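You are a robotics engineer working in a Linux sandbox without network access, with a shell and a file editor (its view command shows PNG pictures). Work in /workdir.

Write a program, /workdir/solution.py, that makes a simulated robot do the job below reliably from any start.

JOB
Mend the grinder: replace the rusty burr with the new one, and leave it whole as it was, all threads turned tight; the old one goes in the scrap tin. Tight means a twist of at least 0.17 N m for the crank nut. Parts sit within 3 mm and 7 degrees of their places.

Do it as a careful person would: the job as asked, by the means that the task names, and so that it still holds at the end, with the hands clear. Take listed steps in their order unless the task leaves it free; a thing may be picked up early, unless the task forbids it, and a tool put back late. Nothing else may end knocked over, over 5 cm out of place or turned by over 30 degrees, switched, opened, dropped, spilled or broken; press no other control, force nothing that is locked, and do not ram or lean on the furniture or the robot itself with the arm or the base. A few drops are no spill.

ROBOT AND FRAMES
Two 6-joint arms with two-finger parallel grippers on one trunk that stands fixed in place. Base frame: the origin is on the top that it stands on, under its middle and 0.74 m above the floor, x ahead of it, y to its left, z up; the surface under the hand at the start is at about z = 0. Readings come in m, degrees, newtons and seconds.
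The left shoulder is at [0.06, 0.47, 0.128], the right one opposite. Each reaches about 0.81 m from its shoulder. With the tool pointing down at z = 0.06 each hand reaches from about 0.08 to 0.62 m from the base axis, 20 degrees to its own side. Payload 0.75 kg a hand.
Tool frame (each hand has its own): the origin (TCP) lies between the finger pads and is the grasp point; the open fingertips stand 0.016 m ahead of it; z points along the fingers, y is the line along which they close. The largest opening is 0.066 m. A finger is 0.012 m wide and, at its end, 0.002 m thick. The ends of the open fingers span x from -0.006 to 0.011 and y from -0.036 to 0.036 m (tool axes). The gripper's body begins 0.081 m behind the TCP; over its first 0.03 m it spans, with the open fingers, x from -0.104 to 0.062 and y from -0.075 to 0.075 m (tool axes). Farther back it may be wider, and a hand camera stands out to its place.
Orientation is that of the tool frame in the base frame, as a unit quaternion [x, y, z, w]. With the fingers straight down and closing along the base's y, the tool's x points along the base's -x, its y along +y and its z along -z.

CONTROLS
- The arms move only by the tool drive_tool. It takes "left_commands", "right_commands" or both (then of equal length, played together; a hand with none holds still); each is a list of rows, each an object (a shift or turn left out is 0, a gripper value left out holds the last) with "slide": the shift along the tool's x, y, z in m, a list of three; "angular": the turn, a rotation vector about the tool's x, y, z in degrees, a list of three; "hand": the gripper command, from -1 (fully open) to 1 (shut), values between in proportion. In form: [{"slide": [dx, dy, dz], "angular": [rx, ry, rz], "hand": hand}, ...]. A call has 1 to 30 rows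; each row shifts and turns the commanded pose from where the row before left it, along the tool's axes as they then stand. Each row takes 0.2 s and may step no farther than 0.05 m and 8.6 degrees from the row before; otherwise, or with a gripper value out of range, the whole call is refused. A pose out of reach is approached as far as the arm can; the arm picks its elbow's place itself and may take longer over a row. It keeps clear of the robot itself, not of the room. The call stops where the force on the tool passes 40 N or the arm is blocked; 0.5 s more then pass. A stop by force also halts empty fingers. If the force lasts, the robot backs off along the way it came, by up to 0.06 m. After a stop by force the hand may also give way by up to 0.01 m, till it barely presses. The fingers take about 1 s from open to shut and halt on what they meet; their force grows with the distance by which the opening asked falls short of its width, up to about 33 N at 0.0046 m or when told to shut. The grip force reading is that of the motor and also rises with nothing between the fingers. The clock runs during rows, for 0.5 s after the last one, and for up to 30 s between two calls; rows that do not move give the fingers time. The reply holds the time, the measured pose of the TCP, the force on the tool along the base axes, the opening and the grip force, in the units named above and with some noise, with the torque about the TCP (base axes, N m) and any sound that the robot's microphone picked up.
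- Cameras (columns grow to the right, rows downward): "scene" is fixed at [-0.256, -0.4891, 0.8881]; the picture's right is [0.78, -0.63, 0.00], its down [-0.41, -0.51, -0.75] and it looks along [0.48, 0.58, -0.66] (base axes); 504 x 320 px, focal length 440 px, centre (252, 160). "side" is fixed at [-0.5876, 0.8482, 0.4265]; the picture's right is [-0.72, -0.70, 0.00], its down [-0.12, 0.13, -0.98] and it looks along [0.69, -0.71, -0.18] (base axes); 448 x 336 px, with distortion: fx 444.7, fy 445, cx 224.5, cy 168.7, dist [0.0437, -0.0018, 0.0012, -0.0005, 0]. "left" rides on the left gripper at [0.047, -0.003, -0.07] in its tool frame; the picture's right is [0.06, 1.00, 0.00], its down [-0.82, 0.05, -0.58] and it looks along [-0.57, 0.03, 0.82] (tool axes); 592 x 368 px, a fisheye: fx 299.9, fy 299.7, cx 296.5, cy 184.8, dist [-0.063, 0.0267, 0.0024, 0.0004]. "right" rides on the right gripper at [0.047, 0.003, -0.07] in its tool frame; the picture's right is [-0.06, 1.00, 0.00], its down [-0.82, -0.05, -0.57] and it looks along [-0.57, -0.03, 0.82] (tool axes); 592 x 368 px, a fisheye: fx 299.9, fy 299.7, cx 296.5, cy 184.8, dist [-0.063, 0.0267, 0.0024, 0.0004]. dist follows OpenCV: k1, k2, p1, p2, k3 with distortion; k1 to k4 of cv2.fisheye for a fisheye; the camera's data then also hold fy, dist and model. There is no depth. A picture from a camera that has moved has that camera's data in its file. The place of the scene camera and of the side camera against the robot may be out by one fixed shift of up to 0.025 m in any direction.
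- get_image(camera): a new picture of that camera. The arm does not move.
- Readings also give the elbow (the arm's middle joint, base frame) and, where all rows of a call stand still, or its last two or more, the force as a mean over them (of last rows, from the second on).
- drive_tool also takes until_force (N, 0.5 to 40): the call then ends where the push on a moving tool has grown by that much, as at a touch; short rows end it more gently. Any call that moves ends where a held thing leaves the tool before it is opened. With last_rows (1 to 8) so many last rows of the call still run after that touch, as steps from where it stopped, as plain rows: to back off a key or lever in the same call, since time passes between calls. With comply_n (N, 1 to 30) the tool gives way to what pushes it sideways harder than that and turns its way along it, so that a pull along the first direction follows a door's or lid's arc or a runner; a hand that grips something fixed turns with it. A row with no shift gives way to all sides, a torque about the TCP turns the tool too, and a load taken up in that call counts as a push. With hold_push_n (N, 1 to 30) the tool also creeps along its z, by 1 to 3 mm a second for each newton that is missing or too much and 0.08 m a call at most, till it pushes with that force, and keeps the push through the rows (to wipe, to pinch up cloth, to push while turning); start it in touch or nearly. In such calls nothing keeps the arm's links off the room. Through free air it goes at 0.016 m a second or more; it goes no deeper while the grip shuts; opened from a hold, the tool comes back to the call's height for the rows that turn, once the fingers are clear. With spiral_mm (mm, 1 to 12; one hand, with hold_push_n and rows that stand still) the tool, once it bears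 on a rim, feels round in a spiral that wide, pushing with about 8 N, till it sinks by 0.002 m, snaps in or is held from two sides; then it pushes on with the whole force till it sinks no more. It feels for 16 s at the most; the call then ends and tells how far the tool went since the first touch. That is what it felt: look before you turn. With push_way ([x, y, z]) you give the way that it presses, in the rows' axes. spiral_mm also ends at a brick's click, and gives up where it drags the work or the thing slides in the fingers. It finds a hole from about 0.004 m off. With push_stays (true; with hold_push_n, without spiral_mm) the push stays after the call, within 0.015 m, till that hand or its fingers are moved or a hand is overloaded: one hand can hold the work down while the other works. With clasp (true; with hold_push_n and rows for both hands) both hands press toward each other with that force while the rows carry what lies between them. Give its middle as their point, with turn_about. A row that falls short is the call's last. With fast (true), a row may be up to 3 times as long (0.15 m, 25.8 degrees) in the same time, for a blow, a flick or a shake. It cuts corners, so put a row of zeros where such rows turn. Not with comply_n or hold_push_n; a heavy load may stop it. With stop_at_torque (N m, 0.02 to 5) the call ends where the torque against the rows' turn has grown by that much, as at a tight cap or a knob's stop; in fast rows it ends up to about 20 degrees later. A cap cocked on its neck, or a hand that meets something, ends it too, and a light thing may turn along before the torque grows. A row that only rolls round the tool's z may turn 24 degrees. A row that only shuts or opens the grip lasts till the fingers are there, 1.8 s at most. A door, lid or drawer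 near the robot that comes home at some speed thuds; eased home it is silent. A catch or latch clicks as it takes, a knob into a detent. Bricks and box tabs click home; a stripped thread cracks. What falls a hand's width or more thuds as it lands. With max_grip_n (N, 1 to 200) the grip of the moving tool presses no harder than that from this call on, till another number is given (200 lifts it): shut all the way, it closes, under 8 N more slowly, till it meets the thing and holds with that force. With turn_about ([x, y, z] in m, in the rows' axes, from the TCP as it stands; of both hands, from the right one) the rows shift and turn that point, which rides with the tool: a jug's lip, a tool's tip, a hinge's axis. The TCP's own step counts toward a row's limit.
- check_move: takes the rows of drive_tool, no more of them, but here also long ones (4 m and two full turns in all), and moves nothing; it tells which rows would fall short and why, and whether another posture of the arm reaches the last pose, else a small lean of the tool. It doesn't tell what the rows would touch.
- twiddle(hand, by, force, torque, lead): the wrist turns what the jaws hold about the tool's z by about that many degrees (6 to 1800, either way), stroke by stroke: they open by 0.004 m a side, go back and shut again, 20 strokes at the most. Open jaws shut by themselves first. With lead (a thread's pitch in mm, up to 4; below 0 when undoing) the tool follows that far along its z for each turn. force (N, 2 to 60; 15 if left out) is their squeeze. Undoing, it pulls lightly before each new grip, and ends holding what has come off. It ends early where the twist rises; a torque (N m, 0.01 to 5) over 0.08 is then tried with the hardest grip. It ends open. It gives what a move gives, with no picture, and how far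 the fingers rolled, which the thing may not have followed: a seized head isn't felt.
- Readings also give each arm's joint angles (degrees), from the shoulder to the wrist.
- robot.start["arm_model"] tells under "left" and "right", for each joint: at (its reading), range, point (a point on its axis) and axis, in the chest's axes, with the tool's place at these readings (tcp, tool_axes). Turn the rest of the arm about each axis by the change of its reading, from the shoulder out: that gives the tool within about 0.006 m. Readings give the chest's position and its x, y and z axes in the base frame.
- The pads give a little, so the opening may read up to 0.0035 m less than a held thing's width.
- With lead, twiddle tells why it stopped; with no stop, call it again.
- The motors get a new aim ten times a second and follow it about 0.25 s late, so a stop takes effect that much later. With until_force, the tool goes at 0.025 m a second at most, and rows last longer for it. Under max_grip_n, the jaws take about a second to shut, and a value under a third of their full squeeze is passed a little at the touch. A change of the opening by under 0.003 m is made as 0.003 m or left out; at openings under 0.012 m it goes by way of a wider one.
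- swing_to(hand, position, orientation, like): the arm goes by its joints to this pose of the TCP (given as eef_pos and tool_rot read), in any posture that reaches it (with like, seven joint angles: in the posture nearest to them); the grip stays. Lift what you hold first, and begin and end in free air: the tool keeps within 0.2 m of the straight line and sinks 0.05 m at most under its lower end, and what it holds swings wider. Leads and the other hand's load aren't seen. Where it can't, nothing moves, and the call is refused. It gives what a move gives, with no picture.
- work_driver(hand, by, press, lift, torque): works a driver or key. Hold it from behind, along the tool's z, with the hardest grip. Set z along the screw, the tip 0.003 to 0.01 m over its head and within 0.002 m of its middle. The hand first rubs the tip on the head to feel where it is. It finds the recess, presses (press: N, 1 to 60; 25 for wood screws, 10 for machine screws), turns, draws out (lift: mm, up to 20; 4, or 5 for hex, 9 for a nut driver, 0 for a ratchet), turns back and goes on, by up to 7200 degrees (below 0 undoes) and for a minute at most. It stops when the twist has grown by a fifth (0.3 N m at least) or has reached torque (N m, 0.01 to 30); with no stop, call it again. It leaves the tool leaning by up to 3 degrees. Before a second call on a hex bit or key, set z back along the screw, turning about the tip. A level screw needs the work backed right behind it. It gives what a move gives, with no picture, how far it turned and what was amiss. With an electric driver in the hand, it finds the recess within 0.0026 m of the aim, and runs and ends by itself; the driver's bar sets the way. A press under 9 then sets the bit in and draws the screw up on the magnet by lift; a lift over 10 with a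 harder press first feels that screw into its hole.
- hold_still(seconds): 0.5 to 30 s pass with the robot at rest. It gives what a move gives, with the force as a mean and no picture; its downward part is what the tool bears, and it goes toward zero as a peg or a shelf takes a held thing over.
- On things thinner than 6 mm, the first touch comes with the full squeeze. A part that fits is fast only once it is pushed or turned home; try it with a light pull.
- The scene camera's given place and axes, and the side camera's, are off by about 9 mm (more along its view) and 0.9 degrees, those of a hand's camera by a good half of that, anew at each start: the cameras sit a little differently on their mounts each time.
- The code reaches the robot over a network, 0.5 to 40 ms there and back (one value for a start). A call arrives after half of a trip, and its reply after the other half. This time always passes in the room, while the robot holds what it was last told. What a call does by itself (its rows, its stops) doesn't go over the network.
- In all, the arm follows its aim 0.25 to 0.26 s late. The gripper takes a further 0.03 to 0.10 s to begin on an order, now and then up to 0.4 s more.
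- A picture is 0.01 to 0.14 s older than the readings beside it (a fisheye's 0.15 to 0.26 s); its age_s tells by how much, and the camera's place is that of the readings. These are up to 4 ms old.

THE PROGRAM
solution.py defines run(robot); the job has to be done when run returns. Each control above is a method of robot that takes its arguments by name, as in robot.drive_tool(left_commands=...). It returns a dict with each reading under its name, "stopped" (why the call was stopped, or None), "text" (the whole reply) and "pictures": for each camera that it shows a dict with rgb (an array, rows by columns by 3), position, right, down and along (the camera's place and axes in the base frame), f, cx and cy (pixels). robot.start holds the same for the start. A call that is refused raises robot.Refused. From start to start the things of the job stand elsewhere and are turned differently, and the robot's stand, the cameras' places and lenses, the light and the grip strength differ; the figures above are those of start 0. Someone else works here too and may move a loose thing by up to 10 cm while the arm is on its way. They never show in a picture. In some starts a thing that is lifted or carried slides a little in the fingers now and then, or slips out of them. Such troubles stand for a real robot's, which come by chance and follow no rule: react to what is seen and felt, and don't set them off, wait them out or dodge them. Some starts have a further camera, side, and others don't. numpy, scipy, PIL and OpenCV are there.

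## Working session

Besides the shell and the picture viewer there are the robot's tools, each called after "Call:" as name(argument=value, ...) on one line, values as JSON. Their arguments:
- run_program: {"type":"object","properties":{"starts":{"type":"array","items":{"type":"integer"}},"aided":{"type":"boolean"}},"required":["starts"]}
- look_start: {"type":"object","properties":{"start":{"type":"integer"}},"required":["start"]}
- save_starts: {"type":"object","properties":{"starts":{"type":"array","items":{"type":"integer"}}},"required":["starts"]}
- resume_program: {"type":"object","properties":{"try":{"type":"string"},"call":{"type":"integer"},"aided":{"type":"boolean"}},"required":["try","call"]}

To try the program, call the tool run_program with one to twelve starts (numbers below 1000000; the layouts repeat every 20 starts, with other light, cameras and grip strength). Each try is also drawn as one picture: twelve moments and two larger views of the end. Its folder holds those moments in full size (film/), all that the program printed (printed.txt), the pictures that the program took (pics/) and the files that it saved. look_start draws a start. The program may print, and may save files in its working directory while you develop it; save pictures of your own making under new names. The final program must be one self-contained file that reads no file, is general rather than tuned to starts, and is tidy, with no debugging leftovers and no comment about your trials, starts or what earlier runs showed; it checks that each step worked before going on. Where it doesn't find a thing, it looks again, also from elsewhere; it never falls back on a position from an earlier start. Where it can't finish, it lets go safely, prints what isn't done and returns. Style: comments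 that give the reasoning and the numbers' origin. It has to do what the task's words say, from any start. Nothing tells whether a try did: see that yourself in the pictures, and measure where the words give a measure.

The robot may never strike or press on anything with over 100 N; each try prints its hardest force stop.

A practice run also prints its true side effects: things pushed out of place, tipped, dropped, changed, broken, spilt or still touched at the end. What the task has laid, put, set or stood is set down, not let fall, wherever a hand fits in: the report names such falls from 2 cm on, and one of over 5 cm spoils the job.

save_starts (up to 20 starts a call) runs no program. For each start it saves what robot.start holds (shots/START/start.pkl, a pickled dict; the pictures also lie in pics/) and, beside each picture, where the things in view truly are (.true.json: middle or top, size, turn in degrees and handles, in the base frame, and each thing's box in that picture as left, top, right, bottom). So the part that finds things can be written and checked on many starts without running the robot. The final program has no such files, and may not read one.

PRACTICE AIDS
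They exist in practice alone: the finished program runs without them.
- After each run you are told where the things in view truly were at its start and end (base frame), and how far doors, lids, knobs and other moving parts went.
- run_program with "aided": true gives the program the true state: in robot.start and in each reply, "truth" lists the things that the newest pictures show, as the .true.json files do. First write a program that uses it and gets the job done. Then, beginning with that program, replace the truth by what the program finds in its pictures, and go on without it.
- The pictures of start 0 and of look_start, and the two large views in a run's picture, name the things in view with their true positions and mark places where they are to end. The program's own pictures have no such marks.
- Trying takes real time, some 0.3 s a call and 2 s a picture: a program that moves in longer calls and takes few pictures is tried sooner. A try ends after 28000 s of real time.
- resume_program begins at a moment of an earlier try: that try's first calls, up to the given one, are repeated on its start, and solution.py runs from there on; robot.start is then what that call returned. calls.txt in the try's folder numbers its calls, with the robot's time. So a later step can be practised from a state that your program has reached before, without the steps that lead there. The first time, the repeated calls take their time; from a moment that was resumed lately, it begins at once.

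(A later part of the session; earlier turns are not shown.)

View /workdir/v/a.png

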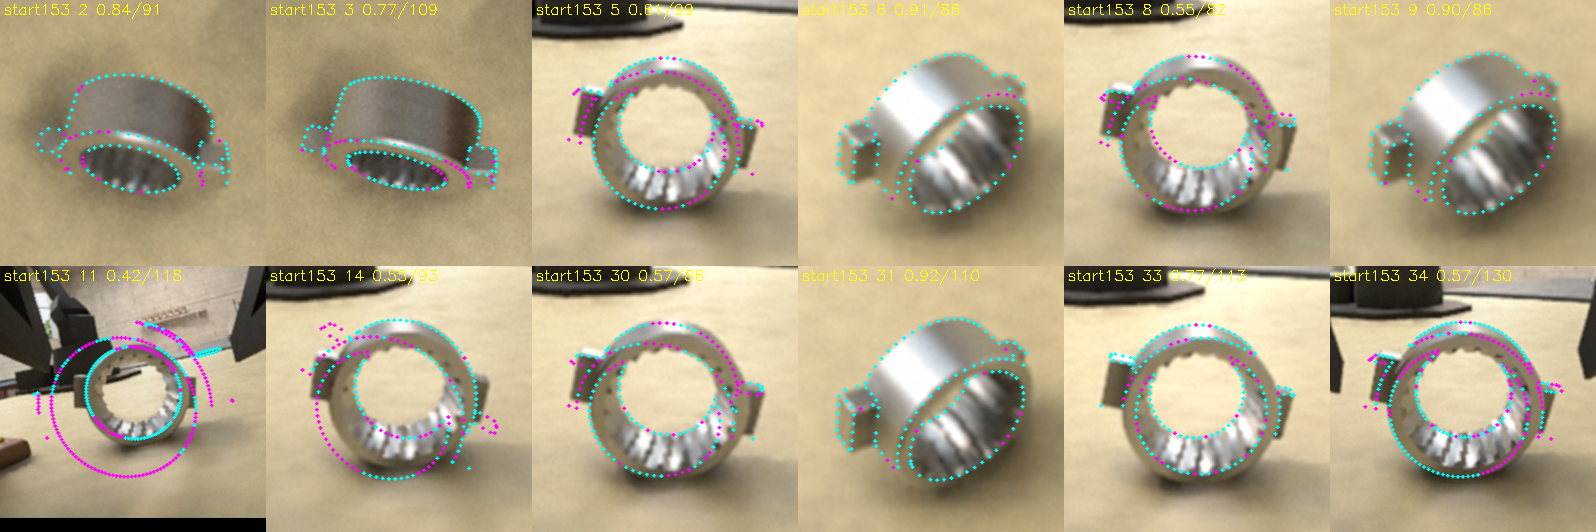

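```bash
cd /workdir && ls && wc -l src/*.py && diff -r src src_v10 | head -300
```

```text
build.py
dev
final_043.py
mont.py
old
pics
runs
shots
show.py
solution.py
src
src_v1
src_v10
src_v2_mid
src_v3
src_v4
src_v5
src_v5_pre
src_v6
src_v7
src_v8
src_v9
start0
v
   115 src/a_base.py
   323 src/b_vision.py
   252 src/c_model.py
   309 src/d_hand.py
   258 src/e_room.py
   424 src/f_scene.py
   590 src/g_job.py
  2271 total
diff -r src/b_vision.py src_v10/b_vision.py
212,214c212,213
<     rays = view.rays(np.vstack([pixels, pixels + normals, pixels - normals]))
<     depth, index = cast(items, rays)
<     _, ahead, behind = np.split(index, 3)
---
>     depth, index = cast(items, view.rays(np.vstack([pixels, pixels + normals, pixels - normals])))
>     depth, (_, ahead, behind) = depth[:len(pixels)], np.split(index, 3)
220,221c219,222
<     covered = np.linalg.norm(points, axis=1) - depth[:len(points)]
<     border = (covered < 4 * MM) & (inner == owner) & (stuff[inner] != stuff[outer])
---
>     covered = np.linalg.norm(points, axis=1) - depth
>     # A steel wall that stands upright mirrors the table, and so has no outline against it.
>     unseen = (stuff[inner] == "mirror") & (abs(view.T[2, :3] @ T[:3, 2]) > 0.7)
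>     border = (covered < 4 * MM) & (inner == owner) & (stuff[inner] != stuff[outer]) & ~unseen
223,231d223
<     # Steel that stands upright mirrors the table, and so has no outline against it. That goes for
<     # a thing's walls or, if it lies on its side, for its flat faces.
<     if abs(view.T[2, :3] @ T[:3, 2]) > 0.7:
<         border &= stuff[inner] != "mirror"
<     else:
<         level = (rays @ T[:3, 2] * depth).reshape(3, -1) - points @ T[:3, 2]
<         face = np.abs(np.where(flip, level[1], level[2])) < 0.01 * MM
<         seen = ~face | (stuff[inner] != "steel") | (stuff[outer] != "none")
<         border, crease = border & seen, crease & seen
diff -r src/c_model.py src_v10/c_model.py
195c195
<         Lathe(wall, [(20.6, 119), (16.6, 97)], rims=[1] if wall == "mirror" else []),
---
>         Lathe(wall, [(20.6, 119), (16.6, 97)], rims=[]),
diff -r src/d_hand.py src_v10/d_hand.py
20d19
<     aloft is the pose at which its last way through free air ended.
39c38
<         self.eye, self.aloft = inv(self.T) @ view.T, self.T
---
>         self.eye = inv(self.T) @ view.T
87,90d85
<     def span(self, T):
<         """How far the wrist is from the shoulder with the tool at T."""
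<         return np.linalg.norm(self.links(T)[0] - self.shoulder)
< 
97c92
<         span, forearm = self.span(T), (wrist - elbow) / LINK
---
>         span, forearm = np.linalg.norm(wrist - self.shoulder), (wrist - elbow) / LINK
diff -r src/e_room.py src_v10/e_room.py
65,73c65,66
<     if thing.marks and fits and abs(fits[0].T[2, 2]) < 0.5 and fits[0].share > 0.5:
<         # On its side a ring shows several rims close together, and a fit may catch the wrong
<         # one. So it is tried again a little along the ring's axis, swung, and end for end.
<         T, centre = fits[0].T, thing.centre(fits[0].T)
<         starts = [upright(*(centre + shift * MM * T[:3, 2]), turn * DEG) @ pose(-centre) @ T
<                   for shift in (-4, 0, 4) for turn in (-10, 0, 10, 180)]
<         fits.append(max((refit(start, reaches=(5, 4, 3, 2, 2)) for start in starts), key=evidence))
<     if thing.marks:
<         fits = [refit(turned(view, thing, found.T, others)) for found in fits if found.count]
---
>     fits = [refit(turned(view, thing, found.T, others))
>             if thing.marks and abs(found.T[2, 2]) > 0.9 else found for found in fits]
diff -r src/f_scene.py src_v10/f_scene.py
86,92c86,87
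<         """Moves through free air; with a load at half the speed, so that it does not swing.
<         A stretched arm cannot rise from among things, so it first goes back the way it came."""
<         floors, shape = self.room.floors(self.things()), self.shape(hand)
<         route = self.room.route(floors, hand, goal, shape)
<         if route is None and hand.aloft[2, 3] > hand.T[2, 3]:
<             hand.line(hand.aloft, step=0.007)
<             route = self.room.route(floors, hand, goal, shape)
---
>         """Moves through free air; with a load at half the speed, so that it does not swing."""
>         route = self.room.route(self.room.floors(self.things()), hand, goal, self.shape(hand))
98d92
<         hand.aloft = goal
diff -r src/g_job.py src_v10/g_job.py
43,45d42
<         # In an arm that is stretched out low, with the elbow bent by under 30 degrees, the
<         # joints' friction can read as a push of 40 N and stop it. That is the last resort.
<         strain += 12 * (T[2, 3] < DECK and hand.span(T) > 2 * LINK * math.cos(15 * DEG))
256c253
<         hand.line(self.backed(hand.T, np.clip(hand.headroom(hand.T), 0, 0.03)), step=0.006)
---
>         hand.line(self.backed(hand.T, min(0.03, hand.headroom(hand.T))), step=0.006)
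```

```bash
cd /workdir && cat src/g_job.py
```

```text
# ---------------------------------------------------------------- the job

# The nut's M6 thread: its pitch, and how far the nut rises till it is free.
PITCH, THREAD = 1 * MM, 6 * MM
# The last joint turns 175 degrees either way; some of that is kept for its offset and play.
STROKE = 160 * DEG
# The fingers pass round the nut with 5 mm to spare on each side.
NUT_OPEN = 0.036
# The task's twist for a tight nut, in N m.
TIGHT = 0.17
# Rounds of looking, taking and putting for one part: enough to turn it over and to lose it twice.
TRIES = 12
# A hole is found from 0.7 mm off, so two rings of six tries cover 2.5 mm. Each try is a shift in
# x and y and a turn; that is for the ring-shaped parts, whose own turn is measured less exactly.
PECKS = [(0, 0, 0)] + [
    (*radius * MM * toward(angle * DEG)[:2], turn * (-1) ** i * DEG)
    for radius, first, turn in ((1.1, 60, 0), (1.1, 0, 2), (1.9, 90, 0), (1.9, 30, 4))
    for i, angle in enumerate(range(first, first + 360, 120))]

# A hand and a grip for a part, and where they take it next.
Way = namedtuple("Way", "cost hand grip to")


class Job(Scene):
    """Takes the parts from place to place. Its costs only rank choices: 1 is about as bad as a
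    joint near its limit or a hand that leans by 45 degrees."""

    # The twist at which the nut has been felt to come tight; 0 till then.
    tight = 0.0

    # ------------------------------------------------------------ choosing grips and places

    def effort(self, floors, hand, grip, P, lift):
        """How awkward it is for the open hand to stand round a part at P and to rise by lift."""
        T = P @ grip.T
        if T[2, 2] > -0.3:
            return math.inf
        strain = max(hand.strain(T), hand.strain(raised(T, lift)))
        if strain == math.inf:
            return strain
        # In an arm that is stretched out low, with the elbow bent by under 30 degrees, the
        # joints' friction can read as a push of 40 N and stop it. That is the last resort.
        strain += 12 * (T[2, 3] < DECK and hand.span(T) > 2 * LINK * math.cos(15 * DEG))
        least, wanted = self.room.depths(floors, hand, T, hand_points(opening(grip.width)))
        return math.inf if least > 0 else strain + slant(-T[2, 2]) + 25 * np.clip(wanted, 0, 0.04)

    def floors_at(self, part, where):
        """What the hand has to keep above; the grips are made to clear the grinder itself."""
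        return self.room.floors(self.things(part, *self.grinder() * (where == "seat")))

    def best_goal(self, floors, hand, part, grip, where):
        """Of the poses in its "seat" or in the "tin" that would do for a part, the handiest."""
        if where == "tin":
            (laying, cost), lift = part.laying(grip, 0.2), 0.05
            poses = [part.lying(self.tin.T[:3, 3] * (1, 1, 0) + TIN_FLOOR * UP,
                                rot(yaw * DEG * UP) @ laying) for yaw in range(0, 360, 30)]
        else:
            cost, lift = 0, part.clear + 4 * MM
            step = 2 * math.pi if part is self.hopper else part.period or 15 * DEG
            poses = [self.body.T @ upright(0, 0, 0, yaw) for yaw in np.arange(0, 6.2, step)]
        return min(((cost + self.effort(floors, hand, grip, P, lift), P) for P in poses),
                   key=lambda option: option[0])

    def ways(self, part, where):
        """All ways on for a part, the cheapest first, but for what it costs to take it up.
        A stop on the table counts 3, and the more the less upright the part then lies."""
        rescues = [] if self.mounted(part) else part.rescues
        direct = {"table": [], "seat": part.grips, "tin": part.grips + rescues}[where]
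        ways, floors = [], self.floors_at(part, where)
        for hand, grip in itertools.product(self.hands, direct):
            cost = self.best_goal(floors, hand, part, grip, where)[0]
            ways.append(Way(grip.cost + cost, hand, grip, where))
        for grip in part.grips + rescues:
            cost = 3 + grip.cost + 2 * part.laying(grip)[1]
            ways += [Way(cost, hand, grip, "table") for hand in self.hands]
        return sorted((way for way in ways if way.cost < 25), key=lambda way: way.cost)

    def rough_ways(self, floors, part):
        """Ways that only lay a fallen part in the open. On the table they are the last resort;
        on the grinder it is half hidden, so that an exact grip could not be aimed."""
        base = 0 if self.on_deck(part.centre()) else 15
        return [Way(base + grip.cost, hand, grip, "table")
                for grip in part.rough_grips() for hand in self.hands
                if self.room.depths(floors, hand, part.T @ grip.T, hand_points(grip.width))[0] < 0]

    def price(self, floors, way, part, P, lift=0.03):
        """What a way costs in all with the part at P. Only a part that stands upright is taken
        exactly enough to go straight to its seat."""
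        if way.to == "seat" and tilt_of(P) > 20 * DEG or part.clearance(way.grip, P[2:3, :3]) < 0:
            return math.inf
        return way.cost + self.effort(floors, way.hand, way.grip, P, lift)

    def plan(self, part, where, failures):
        """The best way for a part, and the place on the table that it needs, if any. A hand or
        grip that has failed costs more each time, and so does each further stop on the table."""
        floors, lift, ways = self.floors_at(part, "table"), 0.03, self.ways(part, where)
        if self.mounted(part):
            floors, lift = self.floors_at(part, "seat"), part.clear + 4 * MM - self.misfit(part)[2]
        elif part.upset:
            ways += self.rough_ways(floors, part)
        options = [way._replace(cost=self.price(floors, way, part, part.T, lift) + 0.4 * (
            failures[way.hand] + 2 * failures[way.hand, id(way.grip)] + 5 * failures[way.to]))
            for way in ways]
        roomless = Counter()
        for way in sorted(options, key=lambda way: way.cost):
            if way.cost == math.inf or way.to == "table" and roomless[way.hand] > 2:
                continue
            say("plan", part.name, where, way.hand.side, round(way.cost, 2), "turn", round(heading_of(way.grip.T) / DEG), "lean", round(180 - tilt_of(way.grip.T) / DEG), way.to, round(tilt_of(part.laying(way.grip)[0]) / DEG))  #D
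            if way.to != "table":
                return way, None
            spare = self.parking(way.hand, part, way.grip, where)
            if spare is not None:
                return way, spare
            roomless[way.hand] += 1
        raise Lost(f"neither hand can move the {part.name} from where it lies")

    def spaces(self, hand, part, grip, where):
        """Poses on the table with room round them from which a part can go on, the best first."""
        floors, laying = self.room.floors(self.things(part)), part.laying(grip)[0]
        taken = self.room.heights(self.things(part)) > 0
        if part is not self.new and not self.mounted(self.new):
            taken |= self.room.within(self.new.centre(), 0.06)
        space = cv2.distanceTransform(np.uint8(~taken), cv2.DIST_L2, 5) * Room.CELL
        ways = self.ways(part, "seat" if where == "table" else where)
        takers = {way.hand for way in ways if way.to != "table"} or self.hands
        options, facing = [], heading_of(pose(R=laying) @ grip.T)
        for place in self.room.grid[::4, ::4].reshape(-1, 3):
            away = np.linalg.norm(place - self.body.T[:3, 3])
            if away > 0.55 or place[0] < 0.06 or self.room.at(space, place) < 0.04:
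                continue
            # It should lie near a hand that can finish its way. Both arms reach only a strip down
            # the middle, so by choice that is kept free for handing over.
            far = min(np.linalg.norm(place - taker.shoulder) for taker in takers)
            remote = 3 * away + 20 * max(0, far - 0.55) + (abs(place[1]) < 0.12)
            for turn in range(-90, 91, 30):
                yaw = hand.bearing(place) + turn * DEG - facing
                P = part.lying(place, rot(yaw * UP) @ laying)
                free = self.room.at(space, part.points(P)).min()
                cost = remote + 20 * max(0, 0.07 - free) + hand.strain(P @ grip.T)
                if free > 0.025 and cost < math.inf:
                    options.append((cost, P))
        # Only the 200 most promising are priced in full. Yet another stop counts double.
        ways = sorted((way._replace(cost=way.cost + 3 * (way.to == "table")) for way in ways),
                      key=lambda way: way.cost)
        best = []
        for cost, P in sorted(options, key=lambda option: option[0]):
            cost += self.effort(floors, hand, grip, P, 0.08) - hand.strain(P @ grip.T)
            onward = 30.0
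            for way in ways if cost < math.inf else ():
                if way.cost >= onward:
                    break
                onward = min(onward, self.price(floors, way, part, P))
            if cost < math.inf:
                best.append((cost + onward, P))
            if len(best) == 200:
                break
        return sorted(best, key=lambda option: option[0])

    def parking(self, hand, part, grip, where):
        """One of the best spaces that is seen to be bare, or None. A load would hide it."""
        options = self.spaces(hand, part, grip, where)
        for _ in range(5):
            if not options:
                break
            least, best = options[0]
            view = None if hand.load else self.look_at(hand, part.centre(best), 0.3)
            if view is None:
                return best
            bare, shown = self.room.bare(view)
            doubtful = cv2.blur(np.float32(~bare), (9, 9))
            covered = cv2.blur(np.float32(shown & ~bare), (9, 9))
            for cost, P in options:
                if cost < least + 0.6 and self.room.at(doubtful, part.points(P)).max() < 0.1:
                    say("parking", part.name, part.centre(P), round(heading_of(P @ grip.T) / DEG), round(least, 2), round(cost, 2))  #D
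                    return P
            options = [(cost, P) for cost, P in options[1:]
                       if self.room.at(covered, part.points(P)).max() < 0.1]
        return None

    # ------------------------------------------------------------ taking

    def backed(self, T, distance):
        """The way out from a grip: straight up, or along the fingers where they lean much."""
        return pose(distance * (UP if T[2, 2] < -0.9 else -T[:3, 2])) @ T

    def reach_for(self, hand, part, grip):
        """Brings the open fingers round a part, looking twice on the way."""
        hand.jaws(OPEN)
        if self.mounted(part):
            self.face_grinder(hand, heading_of(part.T @ grip.T))
            T = self.upright_on_shaft(part) @ grip.T
            self.travel(hand, raised(T, min(0.022, hand.headroom(T))))
            self.sight(hand, hand.look())
        else:
            T, floors = part.T @ grip.T, self.room.floors(self.things())
            # The camera sees little behind the fingers, so the first look is from farther back.
            views = [T @ pose((0.05, 0, -0.08)), T @ pose((0.02, 0, -0.075))]
            views += [self.backed(T, up) for up in (0.075, 0.11, 0.05)]
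            self.travel(hand, min(views, key=lambda V: hand.strain(V) == math.inf or
                                  self.room.depths(floors, hand, V, self.shape(hand))[0] > -5 * MM))
            hand.line(self.aim(hand, part, grip) @ pose(-0.032 * UP))
            T = self.aim(hand, part, grip)
            hand.line(self.backed(T, 0.025))
        if opening(grip.width) < OPEN:
            hand.jaws(opening(grip.width))
        hand.line(self.backed(T, 3 * MM), step=0.007)
        hand.settle(T, within=0.7 * MM, height=1.2)
        say("  at grip", mmdeg(gap(T, hand.T)))  #D

    def aim(self, hand, part, grip):
        """Where the tool has to go for a grip, by a new picture. If that has changed by over
        25 mm or 20 degrees, or leaves the hand no room over the table, it is planned anew."""
        was, part.seen = part.T, False
        if not self.spot(hand.look(), part):
            raise Setback(f"the {part.name} is not where it was")
        if grip.rough:
            middle = part.blobs[0].centre
            part.T = pose(apply(part.T, middle) - apply(was, middle)) @ was
        if np.linalg.norm(gap(was @ grip.T, part.T @ grip.T) * np.repeat([1, 0.07], 3)) > 0.025:
            part.seen = False
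            raise Setback(f"the {part.name} does not lie as it did")
        if part.clearance(grip, part.T[2:3, :3]) < -2 * MM:
            raise Setback(f"the {part.name} leaves no room for the grip that was chosen")
        return part.T @ grip.T

    def upright_on_shaft(self, part):
        """The pose that the shaft will give a part once the fingers hold it."""
        error = self.misfit(part)
        if self.lies(part) == "seat":
            error[:3] = 0
        return upright(*(self.body.T @ pose(error[:3]))[:3, 3], yaw_of(part.T))

    def lift(self, hand):
        """Straight up till the part is off the grinder or the table; then a look at it."""
        part = hand.load
        P = hand.T @ hand.held
        clear = SHAFT_TIP + 8 * MM if self.on_deck(part.centre(P)) else 0.02
        rise = clear - part.points(P)[:, 2].min()
        if rise > 0:
            T = raised(hand.T, min(rise, hand.headroom(hand.T)))
            hand.line(T, step=0.005)
            hand.settle(T, within=1.5 * MM, tries=3)
        self.weigh(hand, hand.look())

    # ------------------------------------------------------------ putting

    def height(self, hand, T):
        """How far the tool is above T."""
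        return hand.T[2, 3] - T[2, 3]

    def release(self, hand):
        hand.relax()
        hand.let_go()
        hand.line(self.backed(hand.T, np.clip(hand.headroom(hand.T), 0, 0.03)), step=0.006)

    def set_down(self, hand, goal):
        """Lowers the part till the arm stops following its command."""
        part = hand.load
        self.travel(hand, raised(goal @ inv(hand.held), 0.035))
        view = hand.look()
        self.weigh(hand, view)
        if self.in_tin(part.centre(goal)):
            if not self.spot(view, self.tin):
                self.locate(self.tin)
            if not self.over(self.tin, part.centre(goal), 0.012):
                raise Setback("the tin has been moved")
        self.lower(hand, goal @ inv(hand.held), 10 * MM)
        self.creep(hand, goal @ inv(hand.held), 2 * MM, -12 * MM)
        say("  down", mmdeg(gap(goal @ inv(hand.held), hand.T)), hand.force)  #D
        self.release(hand)

    def park(self, hand, where, spare=None):
        """Sets the load down at the spare place; at a new one if it has swung in the fingers."""
        part = hand.load
        if spare is None or part.clearance(hand.grip, spare[2:3, :3]) < -4 * MM:
            spare = self.parking(hand, part, hand.grip, where)
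        if spare is None:
            raise Trouble(f"there is no room on the table for the {part.name}")
< truncated lines 281-290 >
... """Sinks toward T's axis till the height lowest, or till the part bears on something, as
        it may near the height touch. A stretched arm then trails its command; a folded one is
        stiffer and shows a push beyond the 3 N that friction reads on the way down.
        From the touch on the hand is not steered, so that a chamfer can lead it."""
        behind, height, push = 0, self.height(hand, T), max(hand.force[2], 3) + 8
        while (height > lowest and hand.force[2] < push
               and behind < (6 * MM if height < touch + 4 * MM else 15 * MM)):
            drop = MM if 0 < height - touch < 4.5 * MM and not behind else 2 * MM
            sunk = hand.sink(drop, T if height > touch + 1.5 * MM else None)
            behind, height = 0 if sunk > 0.5 * drop else behind + drop - sunk, height - sunk
            say("    creep", mmdeg(gap(T, hand.T)), round(behind / MM, 1), hand.force)  #D
        return height

    def enter(self, hand, goal, touch, lowest, enough):
        """Creeps past the height touch. A part that lands on a rim sticks there, as the wrist is
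        too soft to drag it; so it is lifted and tried a little aside. Tells where it went in."""
        for x, y, turn in PECKS:
            aim = pose((x, y, 0)) @ goal @ upright(0, 0, 0, turn if hand.load.marks else 0)
            T = aim @ inv(hand.held)
            if x or y:
                say("    peck", x / MM, y / MM, turn / DEG)  #D
                up = raised(T, touch + 12 * MM)
                hand.line(raised(up, min(0, hand.headroom(up))), step=0.005, touching=True)
            self.lower(hand, T, touch + 8 * MM)
            height = self.creep(hand, T, touch, lowest)
            if height < enough:
                return aim
            if height > touch + 5 * MM:
                break
        raise Setback(f"the {hand.load.name} does not go on")

    def insert(self, hand, goal):
        """Threads the part onto the shaft and takes it down as far as it goes without turning."""
        part, T = hand.load, goal @ inv(hand.held)
        hover = raised(T, part.clear + 14 * MM)
        self.travel(hand, raised(hover, min(0, hand.headroom(hover))))
        self.lower(hand, T, part.gates[0] + 14 * MM)
        view = hand.look()
        self.sight(hand, view)
        if not self.weigh(hand, view):
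            raise Setback(f"the {part.name} is not to be made out in the fingers")
        T = goal @ inv(hand.held)
        say("  over gate", mmdeg(gap(T, hand.T)), versus(part, hand))  #D
        hand.settle(raised(T, self.height(hand, T)), within=1.2 * MM, tries=3)
        for gate in part.gates:
            goal = self.enter(hand, goal, gate, gate - 3.5 * MM, gate - 3.5 * MM)
        seat = THREAD if part is self.nut else 0
        self.enter(hand, goal, seat, seat - 4 * MM, seat + 3 * MM)
        say("  home", mmdeg(gap(goal @ inv(hand.held), hand.T)), versus(part, hand))  #D

    # ------------------------------------------------------------ the nut

    def centre_on_nut(self, hand, left):
        """The pads hold the nut from 4 mm under to 7 mm over the planned height."""
        place = apply(self.body.T, self.nut.grips[0].T[:3, 3] + (left + MM) * UP)
        hand.settle(pose(place, downward(heading_of(hand.T))), within=1.1 * MM, tries=5)

    def new_bite(self, hand, roll, left):
        """Opens, rolls the wrist back and shuts again on the nut, left above its seat."""
        hand.relax()
        hand.let_go(NUT_OPEN)
        if np.abs(apply(inv(self.body.T), hand.T[:3, 3])[:2]).max() > 3.5 * MM:
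            self.centre_on_nut(hand, left)
        hand.roll(roll)
        for higher in (0, 2 * MM, -2 * MM):
            self.centre_on_nut(hand, left + higher)
            hand.jaws(0)
            say("  bite at", round(left / MM, 1), apply(inv(self.body.T), hand.T[:3, 3]) * 1000, hand.width)  #D
            if abs(hand.width - self.nut.grips[0].width) < 1.6 * MM:
                return
            hand.jaws(NUT_OPEN)
        raise Setback("the fingers do not find the nut on the shaft")

    def stroke(self, hand, to, **options):
        """Turns the nut; tells how far that raised it, and whether the twist ended the stroke."""
        start = hand.q[5]
        stopped = hand.roll(to, **options)
        say("  stroke", round(start / DEG), round(hand.q[5] / DEG), hand.twist, hand.width)  #D
        return PITCH * (hand.q[5] - start) / (2 * math.pi), stopped

    def comes_off(self, hand):
        """A light pull; a longer one if the soft arm made under 11 N of that. A nut that has
        dropped back on its thread's start binds there unless it is turned as it is pulled."""
        start = hand.T
        for pull in (8 * MM, 14 * MM):
            if hand.force[2] > -11:
                hand.line(raised(start, pull), step=0.004, touching=True)
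            if pull > 8 * MM and self.height(hand, start) < 3 * MM:
                hand.roll(min(hand.command[5] + 15 * DEG, STROKE), step=5 * DEG)
            say("  pull", self.height(hand, start) * 1000, hand.force)  #D
            if self.height(hand, start) > 3 * MM:
                return True
        return False

    def unscrew(self, hand, grip):
        """A short wrench breaks the nut loose; long strokes follow till a pull lifts it off.
        On a nut that is still fast the fingers would walk off, so the twist ends a long stroke.
        The wrist's own friction reads about 0.1 N m; six turns take seven strokes."""
        part, self.tight = self.nut, 0.0
        left, roll, fast = max(0, self.misfit(part)[2]), hand.command[5], True
        part.seen = False
        for _ in range(14):
            self.new_bite(hand, roll, min(left, THREAD))
            if fast and left < THREAD / 2:
                self.stroke(hand, roll + 24 * DEG, step=6 * DEG)
            fast = hand.twist < -0.2
            if not fast:
                rise, fast = self.stroke(hand, STROKE, step=12 * DEG, stop_at_torque=0.12)
                left += rise
            if left > (THREAD / 2 if fast else THREAD) and self.comes_off(hand):
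                part.T = hand.T @ inv(grip.T)
                return hand.take(part, grip)
            roll = 0 if fast else -STROKE
        raise Setback("the nut does not come off")

    def screw_on(self, hand, left):
        """Strokes till the twist rises, then the last few degrees by feel."""
        idle, self.nut.seen, self.tight = [], False, 0.0
        for _ in range(14):
            rise, stopped = self.stroke(hand, -STROKE, step=8 * DEG, stop_at_torque=0.1)
            left = max(0, left + rise)
            if not stopped:
                idle.append(hand.twist)
            elif left < 2 * PITCH:
                self.tight = self.tighten(hand, np.median(idle or [0.13]))
            if self.tight:
                return self.release(hand)
            self.new_bite(hand, STROKE, left)
        raise Setback("the nut does not come tight")

    def tighten(self, hand, idle):
        """Small steps from rest, till the twist beyond the wrist's idle friction is half as much
        again as TIGHT; a quarter will do if the fingers can hold no more. Each bite is short, since
        they walk off a nut that no longer turns. Tells the twist if it is enough, else 0."""
        best = 0
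        for bite in range(3):
            self.new_bite(hand, (8 - 8 * bite) * DEG, 0)
            twists = [0]
            for _ in range(10):
                hand.roll(hand.command[5] - 2 * DEG)
                twists.append(hand.twist - idle)
                best = max(best, np.mean(twists[-2:]))
                if best > 1.5 * TIGHT:
                    say("  tight", idle, np.array(twists), hand.width)  #D
                    return best
            say("  not tight", idle, np.array(twists), hand.width)  #D
        return best if best > 1.25 * TIGHT else 0.0

    # ------------------------------------------------------------ the steps

    def done(self, part, where):
        """Whether a part is where it is wanted; the nut has to be tight there as well."""
        return self.lies(part) == where and (self.tight or part is not self.nut or where != "seat")

    def fetch(self, hand, part, grip, where):
        """Takes a part up; but a nut that is wanted on and has its thread is turned home."""
        self.reach_for(hand, part, grip)
        if part is not self.nut or not self.mounted(part):
            hand.take(part, grip)
        elif where == "seat" and self.misfit(part)[2] < THREAD - PITCH:
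            left = max(0, self.misfit(part)[2])
            self.new_bite(hand, STROKE, left)
            self.screw_on(hand, left)
        else:
            self.unscrew(hand, grip)

    def deliver(self, hand, where):
        """Takes the load to its "seat" or to the "tin"; onto the table, if its grip is unfit."""
        part = hand.load
        cost, goal = self.best_goal(self.floors_at(part, where), hand, part, hand.grip, where)
        if cost == math.inf:
            self.park(hand, where)
        elif where == "tin":
            self.set_down(hand, goal)
        else:
            self.insert(hand, goal)
            if part is self.nut:
                self.screw_on(hand, THREAD)
            else:
                self.release(hand)

    def bring(self, part, where, stops=0):
        """Takes a part to the "table", the "tin" or its "seat", and sees that it is there; on the
        way it is laid on the table at least so many times as stops says.
        A delivery that fails is tried once more; then the part is put down and taken anew."""
        hand, way, failures, deliveries = None, None, Counter(), 0
        part.seen &= self.mounted(part)
        for _ in range(TRIES):
            try:
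                spare = None
                if not (hand and hand.load):
                    if not part.seen:
                        self.locate(part, hand)
                    if where == "tin" and not self.done(part, where):
                        self.locate(self.tin)
                    if self.done(part, where) and failures["table"] >= stops:
                        return
                    way, spare = self.plan(part, where, failures)
                    hand, deliveries = way.hand, 0 if spare is not None else 2
                    self.fetch(hand, part, way.grip, where)
                if hand.load:
                    self.lift(hand)
                    deliveries -= 1
                    if deliveries < 0:
                        self.park(hand, where, spare)
                        failures["table"] += 1
                    else:
                        self.deliver(hand, where)
            except Setback as setback:
                print(f"Trying again: {setback}.")
                say("SETBACK", setback)  #D
                part.upset = True
                if way:
                    failures.update([hand, (hand, id(way.grip))])
                if hand and not hand.load:
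                    with contextlib.suppress(Setback):
                        self.release(hand)
        raise Trouble(f"the {part.name} could not be brought to the {where}")

    def bring_out(self, part, where):
        """The nut or the crank may fall into the hopper, or too close under it for a hand. Then
        the parts in the way come off first, and it is laid in the open."""
        try:
            self.bring(part, where)
        except Lost as lost:
            if part.seen and self.mounted(part):
                raise
            print(f"Opening the grinder to get at it: {lost}.")
            say("SETBACK opening", lost)  #D
            if not part.seen:
                part.T = raised(self.body.T, DECK - part.foot)
            below = [self.crank, self.hopper][part is self.crank:]
            for other in below:
                self.bring(other, "table")
            part.seen = False
            self.bring(part, "table", stops=1)
            for other in below[::-1] + [part] if where == "seat" else ():
                self.bring(other, "seat")

    def inspect(self):
        """The nut can jog the parts under it as it clamps them; then they are put on anew."""
        stack = [self.hopper, self.crank, self.nut]
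        for attempt in range(3):
            for part in stack:
                self.locate(part, self.nearest(self.body.T[:3, 3]))
            good = list(itertools.takewhile(lambda part: self.done(part, "seat"), stack))
            if good == stack:
                return self.bring(self.old, "tin")
            if attempt == 2:
                raise Trouble(f"the {stack[len(good)].name} does not stay in its place")
            for part in stack[:len(good):-1]:
                self.bring(part, "table")
            for part in stack[len(good):]:
                self.bring(part, "seat")

    def steps(self):
        """The job in its order: what each step is called, and what does it."""
        return [("find the grinder, the new burr and the tin", self.survey),
                ("take the crank nut off", lambda: self.bring_out(self.nut, "table")),
                ("take the crank off", lambda: self.bring_out(self.crank, "table")),
                ("take the hopper off", lambda: self.bring(self.hopper, "table")),
                ("put the rusty burr in the tin", lambda: self.bring(self.old, "tin")),
                ("seat the new burr", lambda: self.bring(self.new, "seat")),
                ("put the hopper back", lambda: self.bring(self.hopper, "seat")),
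                ("put the crank back", lambda: self.bring_out(self.crank, "seat")),
                ("screw the crank nut tight", lambda: self.bring_out(self.nut, "seat")),
                ("see that all is in its place", self.inspect)]

    def leave(self):
        """Whatever is still held goes onto the table, or else onto what is below it, and the
        hands go clear."""
        for hand, last in itertools.product(self.hands, (False, False, True)):
            try:
                if hand.load and last:
                    self.creep(hand, hand.T, -hand.T[2, 3], -hand.T[2, 3])
                    self.release(hand)
                elif hand.load:
                    self.lift(hand)
                    self.park(hand, "table")
                self.rest(hand)
            except (Trouble, hand.robot.Refused) as trouble:
                print(f"The {hand.side} hand is not clear yet: {trouble}.")


def run(robot):
    robot = recorded(robot)  #D
    job = Job(robot)  #F
    job, first = resumed(lambda: Job(robot))  #D
    steps = job.steps()
    del steps[:first]  #D
    try:
        while steps:
            say("=====", steps[0][0]); checkpoint(job, 10 - len(steps))  #D
            steps[0][1]()
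            steps.pop(0)
        print(f"The grinder is mended; its crank nut is turned to {job.tight:.2f} N m.")
    except (Trouble, robot.Refused) as trouble:
        print(f"Stopped: {trouble}. Not done: {'; '.join(name for name, _ in steps)}.")
        say("STOPPED", trouble)  #D
    job.leave()
    say("END", len(steps), robot.last["t"])  #D
```

```bash
cd /workdir && cat src/e_room.py
```

```text
# ---------------------------------------------------------------- finding things

def table_grid(cell):
    """Places all over the table, as far as the arms reach."""
    x, y = np.meshgrid(np.arange(-0.15, 0.75, cell), np.arange(-0.7, 0.7, cell), indexing="ij")
    return np.dstack([x, y, 0 * x])


def disc(radius, cell):
    """The distances from the middle of a square of cells that holds a circle."""
    n = math.ceil(radius / cell)
    return np.hypot(*np.mgrid[-n:n + 1, -n:n + 1]) * cell


def places_of(view, blob, height, count=6):
    """Places at which the picture, seen as a map at some height, shows a blob."""
    cell = max(2 * MM, blob.outer / 12)
    grid = table_grid(cell) + height * UP
    like, shown = (np.float32(a) for a in view.match(blob.stuff, grid))
    r = disc(2.1 * blob.outer, cell)

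    def mean(inner, outer):
        mask = (r >= inner) & (r <= outer)
        mask = np.float32(mask / mask.sum())
        return cv2.filter2D(like, -1, mask) / np.maximum(cv2.filter2D(shown, -1, mask), 0.7)

    score = mean(blob.inner, blob.outer) - 1.5 * mean(1.6 * blob.outer, 2.1 * blob.outer)
    for _ in range(count):
        i, j = np.unravel_index(score.argmax(), score.shape)
        if score[i, j] < 0.15:
            return
        score[np.linalg.norm(grid - grid[i, j], axis=2) < 1.5 * blob.outer] = 0
        yield grid[i, j]


def guesses(view, thing, blob, place, level):
    """For each way a thing can rest on a level, the turns that lay its outline best round its
    blob, seen toward place. From one turn tried to the next it moves by about 7 pixels."""
    eye = view.T[:3, 3]
    pixel = np.linalg.norm(place - eye) / view.focal[0]
    extent = np.linalg.norm(thing.hull - blob.centre, axis=1).max()
    step = np.clip(7 * pixel / extent, 4 * DEG, 20 * DEG)
    for rest in thing.rests:
        height = apply(thing.lying(level * UP, rest), blob.centre)[2]
        at = eye + (place - eye) * (height - eye[2]) / (place[2] - eye[2])
        period = thing.period if abs(rest[2, 2]) > 0.99 else 2 * math.pi
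        poses = [pose(at, rot(yaw * UP) @ rest) @ pose(-blob.centre)
                 for yaw in np.linspace(0, period, 1 + int(period / step), endpoint=False)]
        scores = np.array([best_shift(view, outline(view, thing.solids, inv(view.T) @ T),
                                      (4 * MM + 0.1 * extent) / pixel)[1] for T in poses])
        peaks = scores * (scores >= np.maximum(np.roll(scores, 1), np.roll(scores, -1)))
        yield from (poses[i] for i in np.argsort(-peaks)[:3] if peaks[i] > 0)


def identify(view, thing, poses, others=()):
    """The best fit from any of the poses: resting as guessed or, after a tumble, leaning."""
    def refit(T, tilt=0.6, **options):
        return measure(view, thing, T, (8, 8, 3, tilt, tilt, 10), others,
                       about=inv(T) @ pose(thing.centre(T)), **options)

    fits = sorted((refit(T, shift=18) for T in poses), key=evidence, reverse=True)
    fits = [found for found in fits[:3] if found.count]
    if thing.marks and fits and abs(fits[0].T[2, 2]) < 0.5 and fits[0].share > 0.5:
        # On its side a ring shows several rims close together, and a fit may catch the wrong
        # one. So it is tried again a little along the ring's axis, swung, and end for end.
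        T, centre = fits[0].T, thing.centre(fits[0].T)
        starts = [upright(*(centre + shift * MM * T[:3, 2]), turn * DEG) @ pose(-centre) @ T
                  for shift in (-4, 0, 4) for turn in (-10, 0, 10, 180)]
        fits.append(max((refit(start, reaches=(5, 4, 3, 2, 2)) for start in starts), key=evidence))
    if thing.marks:
        fits = [refit(turned(view, thing, found.T, others)) for found in fits if found.count]
    best = max(fits, key=evidence, default=NO_FIT)
    if not (fits and thing.upset and len(thing.rests) > 1):
        return best
    leaning = max((refit(found.T, 15) for found in fits), key=evidence)
    return leaning if evidence(leaning) > 1.15 * evidence(best) else best


def turned(view, part, T, others):
    """A ring fits nearly as well at any turn. So its marks, the ears or the bar, are turned till
    those of their edges that a turn shifts meet the most contrast. In doubt the turn stays."""
    T, steps = inv(view.T) @ T, np.arange(-2, 3)[:, None]
    hiding = ([(solid, T) for solid in part.solids if solid not in part.marks]
              + [(solid, inv(view.T) @ P) for other, P in others for solid in other.solids])

    def contrast(pixels, across):
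        rgb = sample(view.rgb, pixels[:, None] + steps * across[:, None])
        return np.linalg.norm(rgb[:, 2:] - rgb[:, :-2], axis=2).max(1) / (rgb.mean((1, 2)) + 20)

    def score(turn):
        edge = outline(view, part.marks, T @ upright(0, 0, 0, turn), hiding, spacing=3)
        if not len(edge.pixels):
            return 0.5 * (turn == 0)
        along = edge.normals[:, ::-1] * (1, -1)
        shifted = normals_of(view, edge.points, np.cross(T[:3, 2], edge.points - T[:3, 3]))[1]
        gain = contrast(edge.pixels, edge.normals) - contrast(edge.pixels, along)
        return gain.clip(-0.5, 0.5) @ np.abs((shifted * along).sum(1)) + 0.5 * (turn == 0)

    return view.T @ T @ upright(0, 0, 0, max(np.arange(-90, 90, 3) * DEG, key=score))


def measure(view, thing, guess, spread, others=(), solids=None, about=None, **options):
    """Fits a thing near the pose guess, which is trusted to spread: three shifts in mm and three
    turns in degrees. others are (thing, pose) pairs that may hide it."""
    eye = inv(view.T)
    hiding = [(solid, eye @ T) for other, T in others for solid in other.solids]
    spread = np.array(spread) * np.repeat([MM, DEG], 3)
    found = fit(view, lambda T: outline(view, solids or thing.solids, T, hiding, spacing=4),
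                eye @ guess, spread, thing.middle if about is None else about, **options)
    trace(view, thing, solids or thing.solids, hiding, guess, found)  #D
    return found._replace(T=view.T @ found.T)


def clearness(found):
    return found.share * found.sure


def evidence(found):
    """Edge points that bear a fit out, less half as many as do not."""
    return found.count * (1.5 - 0.5 / max(found.share, 0.01))


# ---------------------------------------------------------------- where there is room

class Room:
    """Maps of the table: the heights of what stands on it, and where it was seen to be bare."""

    CELL = 5 * MM
    # Room kept round obstacles, sideways and above: at the least, and by choice.
    MARGINS = ((7 * MM, 3 * MM), (25 * MM, 18 * MM))

    def __init__(self, shoulders):
        self.grid = table_grid(self.CELL)
        # In the middle a mast leans back by 20 degrees from a round, stepped foot. Each arm
        # stands on a low eight-sided plate (sizes as seen in the fixed cameras' pictures).
        x, y, _ = np.moveaxis(self.grid, -1, 0)
        mast = (x < 0.03) * (np.abs(y) < 0.028) * (0.1 + (0.03 - x) / math.tan(20 * DEG))
        foot = 0.065 * self.within((0, 0), 0.054) + 0.055 * self.within((0, 0), 0.041)
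        self.robot = np.float32(np.maximum(mast, foot))
        sides = np.array([toward(angle * DEG) for angle in range(0, 360, 45)]).T
        for shoulder in shoulders:
            plate = ((self.grid - shoulder) @ sides).max(2) < 0.102
            self.robot += 0.012 * plate + 0.18 * self.within(shoulder, 0.065)
        # Till the leaflet is found, its height may be met anywhere.
        self.leaflet = np.full_like(self.robot, 0.265)

    def within(self, place, radius):
        return np.linalg.norm(self.grid[..., :2] - place[:2], axis=2) < radius

    def cells(self, points):
        cells = np.round((points[..., :2] - self.grid[0, 0, :2]) / self.CELL).astype(int)
        return np.clip(cells, 0, np.array(self.robot.shape) - 1)

    def at(self, chart, points):
        cells = self.cells(points)
        return chart[cells[..., 0], cells[..., 1]]

    def heights(self, things):
        """The map of what stands on the table: the robot, the leaflet and these things."""
        heights = np.maximum(self.robot, self.leaflet)
        for thing in things:
            for solid in thing.solids:
                points, layer = apply(thing.T, solid.hull), np.zeros_like(heights)
                cv2.fillConvexPoly(layer, cv2.convexHull(np.int32(self.cells(points)[:, ::-1])),
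                                   float(points[:, 2].max()))
                heights = np.maximum(heights, layer)
        return heights

    def floors(self, things):
        """For each of the margins, the height that any point of the hand has to stay above."""
        heights = self.heights(things)
        standing = heights > TIN_FLOOR + 3 * MM
        return [cv2.dilate(np.float32(np.where(standing, heights + above, -1)),
                           np.uint8(disc(beside, self.CELL) <= beside + MM))
                for beside, above in self.MARGINS]

    def depths(self, floors, hand, T, points):
        """How far the tool at T has to rise to clear each floor; the forearm counts too."""
        wrist, elbow = hand.links(T)
        side = 0.03 * toward(hand.bearing(wrist) + math.pi / 2)
        arm = np.linspace(wrist, elbow, 16) - 0.035 * UP
        points = np.vstack([apply(T, points), arm, arm + side, arm - side])
        return np.array([(self.at(floor, points) - points[:, 2]).max() for floor in floors])

    def bare(self, view):
        """Where a picture shows the table top, and which cells it shows at all."""
        like, shown = view.match("table", self.grid)
        return cv2.medianBlur(np.float32(like), 3) > 0.5, shown

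    def find_leaflet(self, views, near):
        """The leaflet is an easel 0.42 m wide: find its foot line, with table before it and
        paper behind it. From there it rises to 0.265 m within 0.09 m and is 0.195 m deep."""
        table = np.any([self.bare(view)[0] for view in views], 0)
        paper = np.any([view.match("steel", self.grid)[0] > 0.5 for view in views], 0) & ~table
        chart = np.float32(paper) - table
        patch = np.moveaxis(np.mgrid[-45:46, -45:46, :1], 0, -1)[:, :, 0] * self.CELL
        best = (0.3, None, None)
        for yaw in np.arange(-60, 61, 2) * DEG:
            depth, along, _ = np.moveaxis(patch @ rot(yaw * UP), -1, 0)
            mask = np.sign(depth) * (np.abs(depth) < 0.03) * (np.abs(along) < 0.21)
            score = cv2.filter2D(chart, -1, np.float32(mask / np.abs(mask).sum()),
                                 borderType=cv2.BORDER_CONSTANT) * self.within(near, 0.33)
            if score.max() > best[0]:
                best = (score.max(), self.grid.reshape(-1, 3)[score.argmax()], yaw)
        _, foot, yaw = best
        say("leaflet", best[0], foot, yaw and yaw / DEG)  #D
        if foot is None:
            return False
        depth, along, _ = np.moveaxis((self.grid - foot) @ rot(yaw * UP), -1, 0)
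        self.leaflet = np.float32(np.clip(depth * 0.265 / 0.09, 0.01, 0.265)
                                  * ((depth > -5 * MM) & (depth < 0.2) & (np.abs(along) < 0.22)))
        return True

    def route(self, floors, hand, goal, points):
        """The shortest way to goal: straight or bowed to a side, and lifted over what is below.
        A load is raised before it goes across, so that it is never swung toward a thing."""
        start, best = hand.T, (math.inf, None)
        line = goal[:3, 3] - start[:3, 3]
        turn = abs(hand.roll_at(goal) - hand.roll_at(start))
        shares = np.linspace(0, 1, 3 + int(max(np.linalg.norm(line) / 0.012, turn / (5 * DEG))))
        straight = [hand.between(start, goal, share) for share in shares]
        aside = toward(math.atan2(line[1], line[0]) + math.pi / 2)
        for bow in (0, 0.06, -0.06, 0.12, -0.12, 0.2, -0.2):
            poses = [pose(out * aside) @ T
                     for out, T in zip(bow * np.sin(math.pi * shares), straight)]
            least, wanted = np.array([self.depths(floors, hand, T, points) for T in poses]).T
            lowest = np.array([apply(T, points)[:, 2].min() for T in poses])
            least, wanted = np.maximum(least, -lowest), np.maximum(wanted, 0.018 - lowest)
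            most = np.array([hand.headroom(T) for T in poses])
            lifts = taut(shares, np.clip(wanted, 0, 0.3))
            if hand.load:
                level = np.array([T[2, 3] for T in poses])
                lifts = np.maximum.accumulate((level + lifts)[::-1])[::-1] - level
            lifts = np.minimum(lifts, most)
            poses = [raised(T, lift) for T, lift in zip(poses, lifts)]
            if (least > lifts).any():
                continue
            poses.append(goal)
            places = np.array([T[:3, 3] for T in [start] + poses])
            cost = (np.linalg.norm(np.diff(places, axis=0), axis=1).sum() + abs(bow)
                    + 10 * np.clip(wanted - lifts, 0, 0.03).max())
            best = min(best, (cost, poses), key=lambda option: option[0])
        return best[1]


def taut(x, y):
    """The heights of a string pulled tight over the points (x, y)."""
    corners = []
    for point in zip(x, y):
        while len(corners) > 1:
            (x0, y0), (x1, y1) = corners[-2:]
            if (y1 - y0) * (point[0] - x0) > (point[1] - y0) * (x1 - x0):
                break
            corners.pop()
        corners.append(point)
    return np.interp(x, *zip(*corners))
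```

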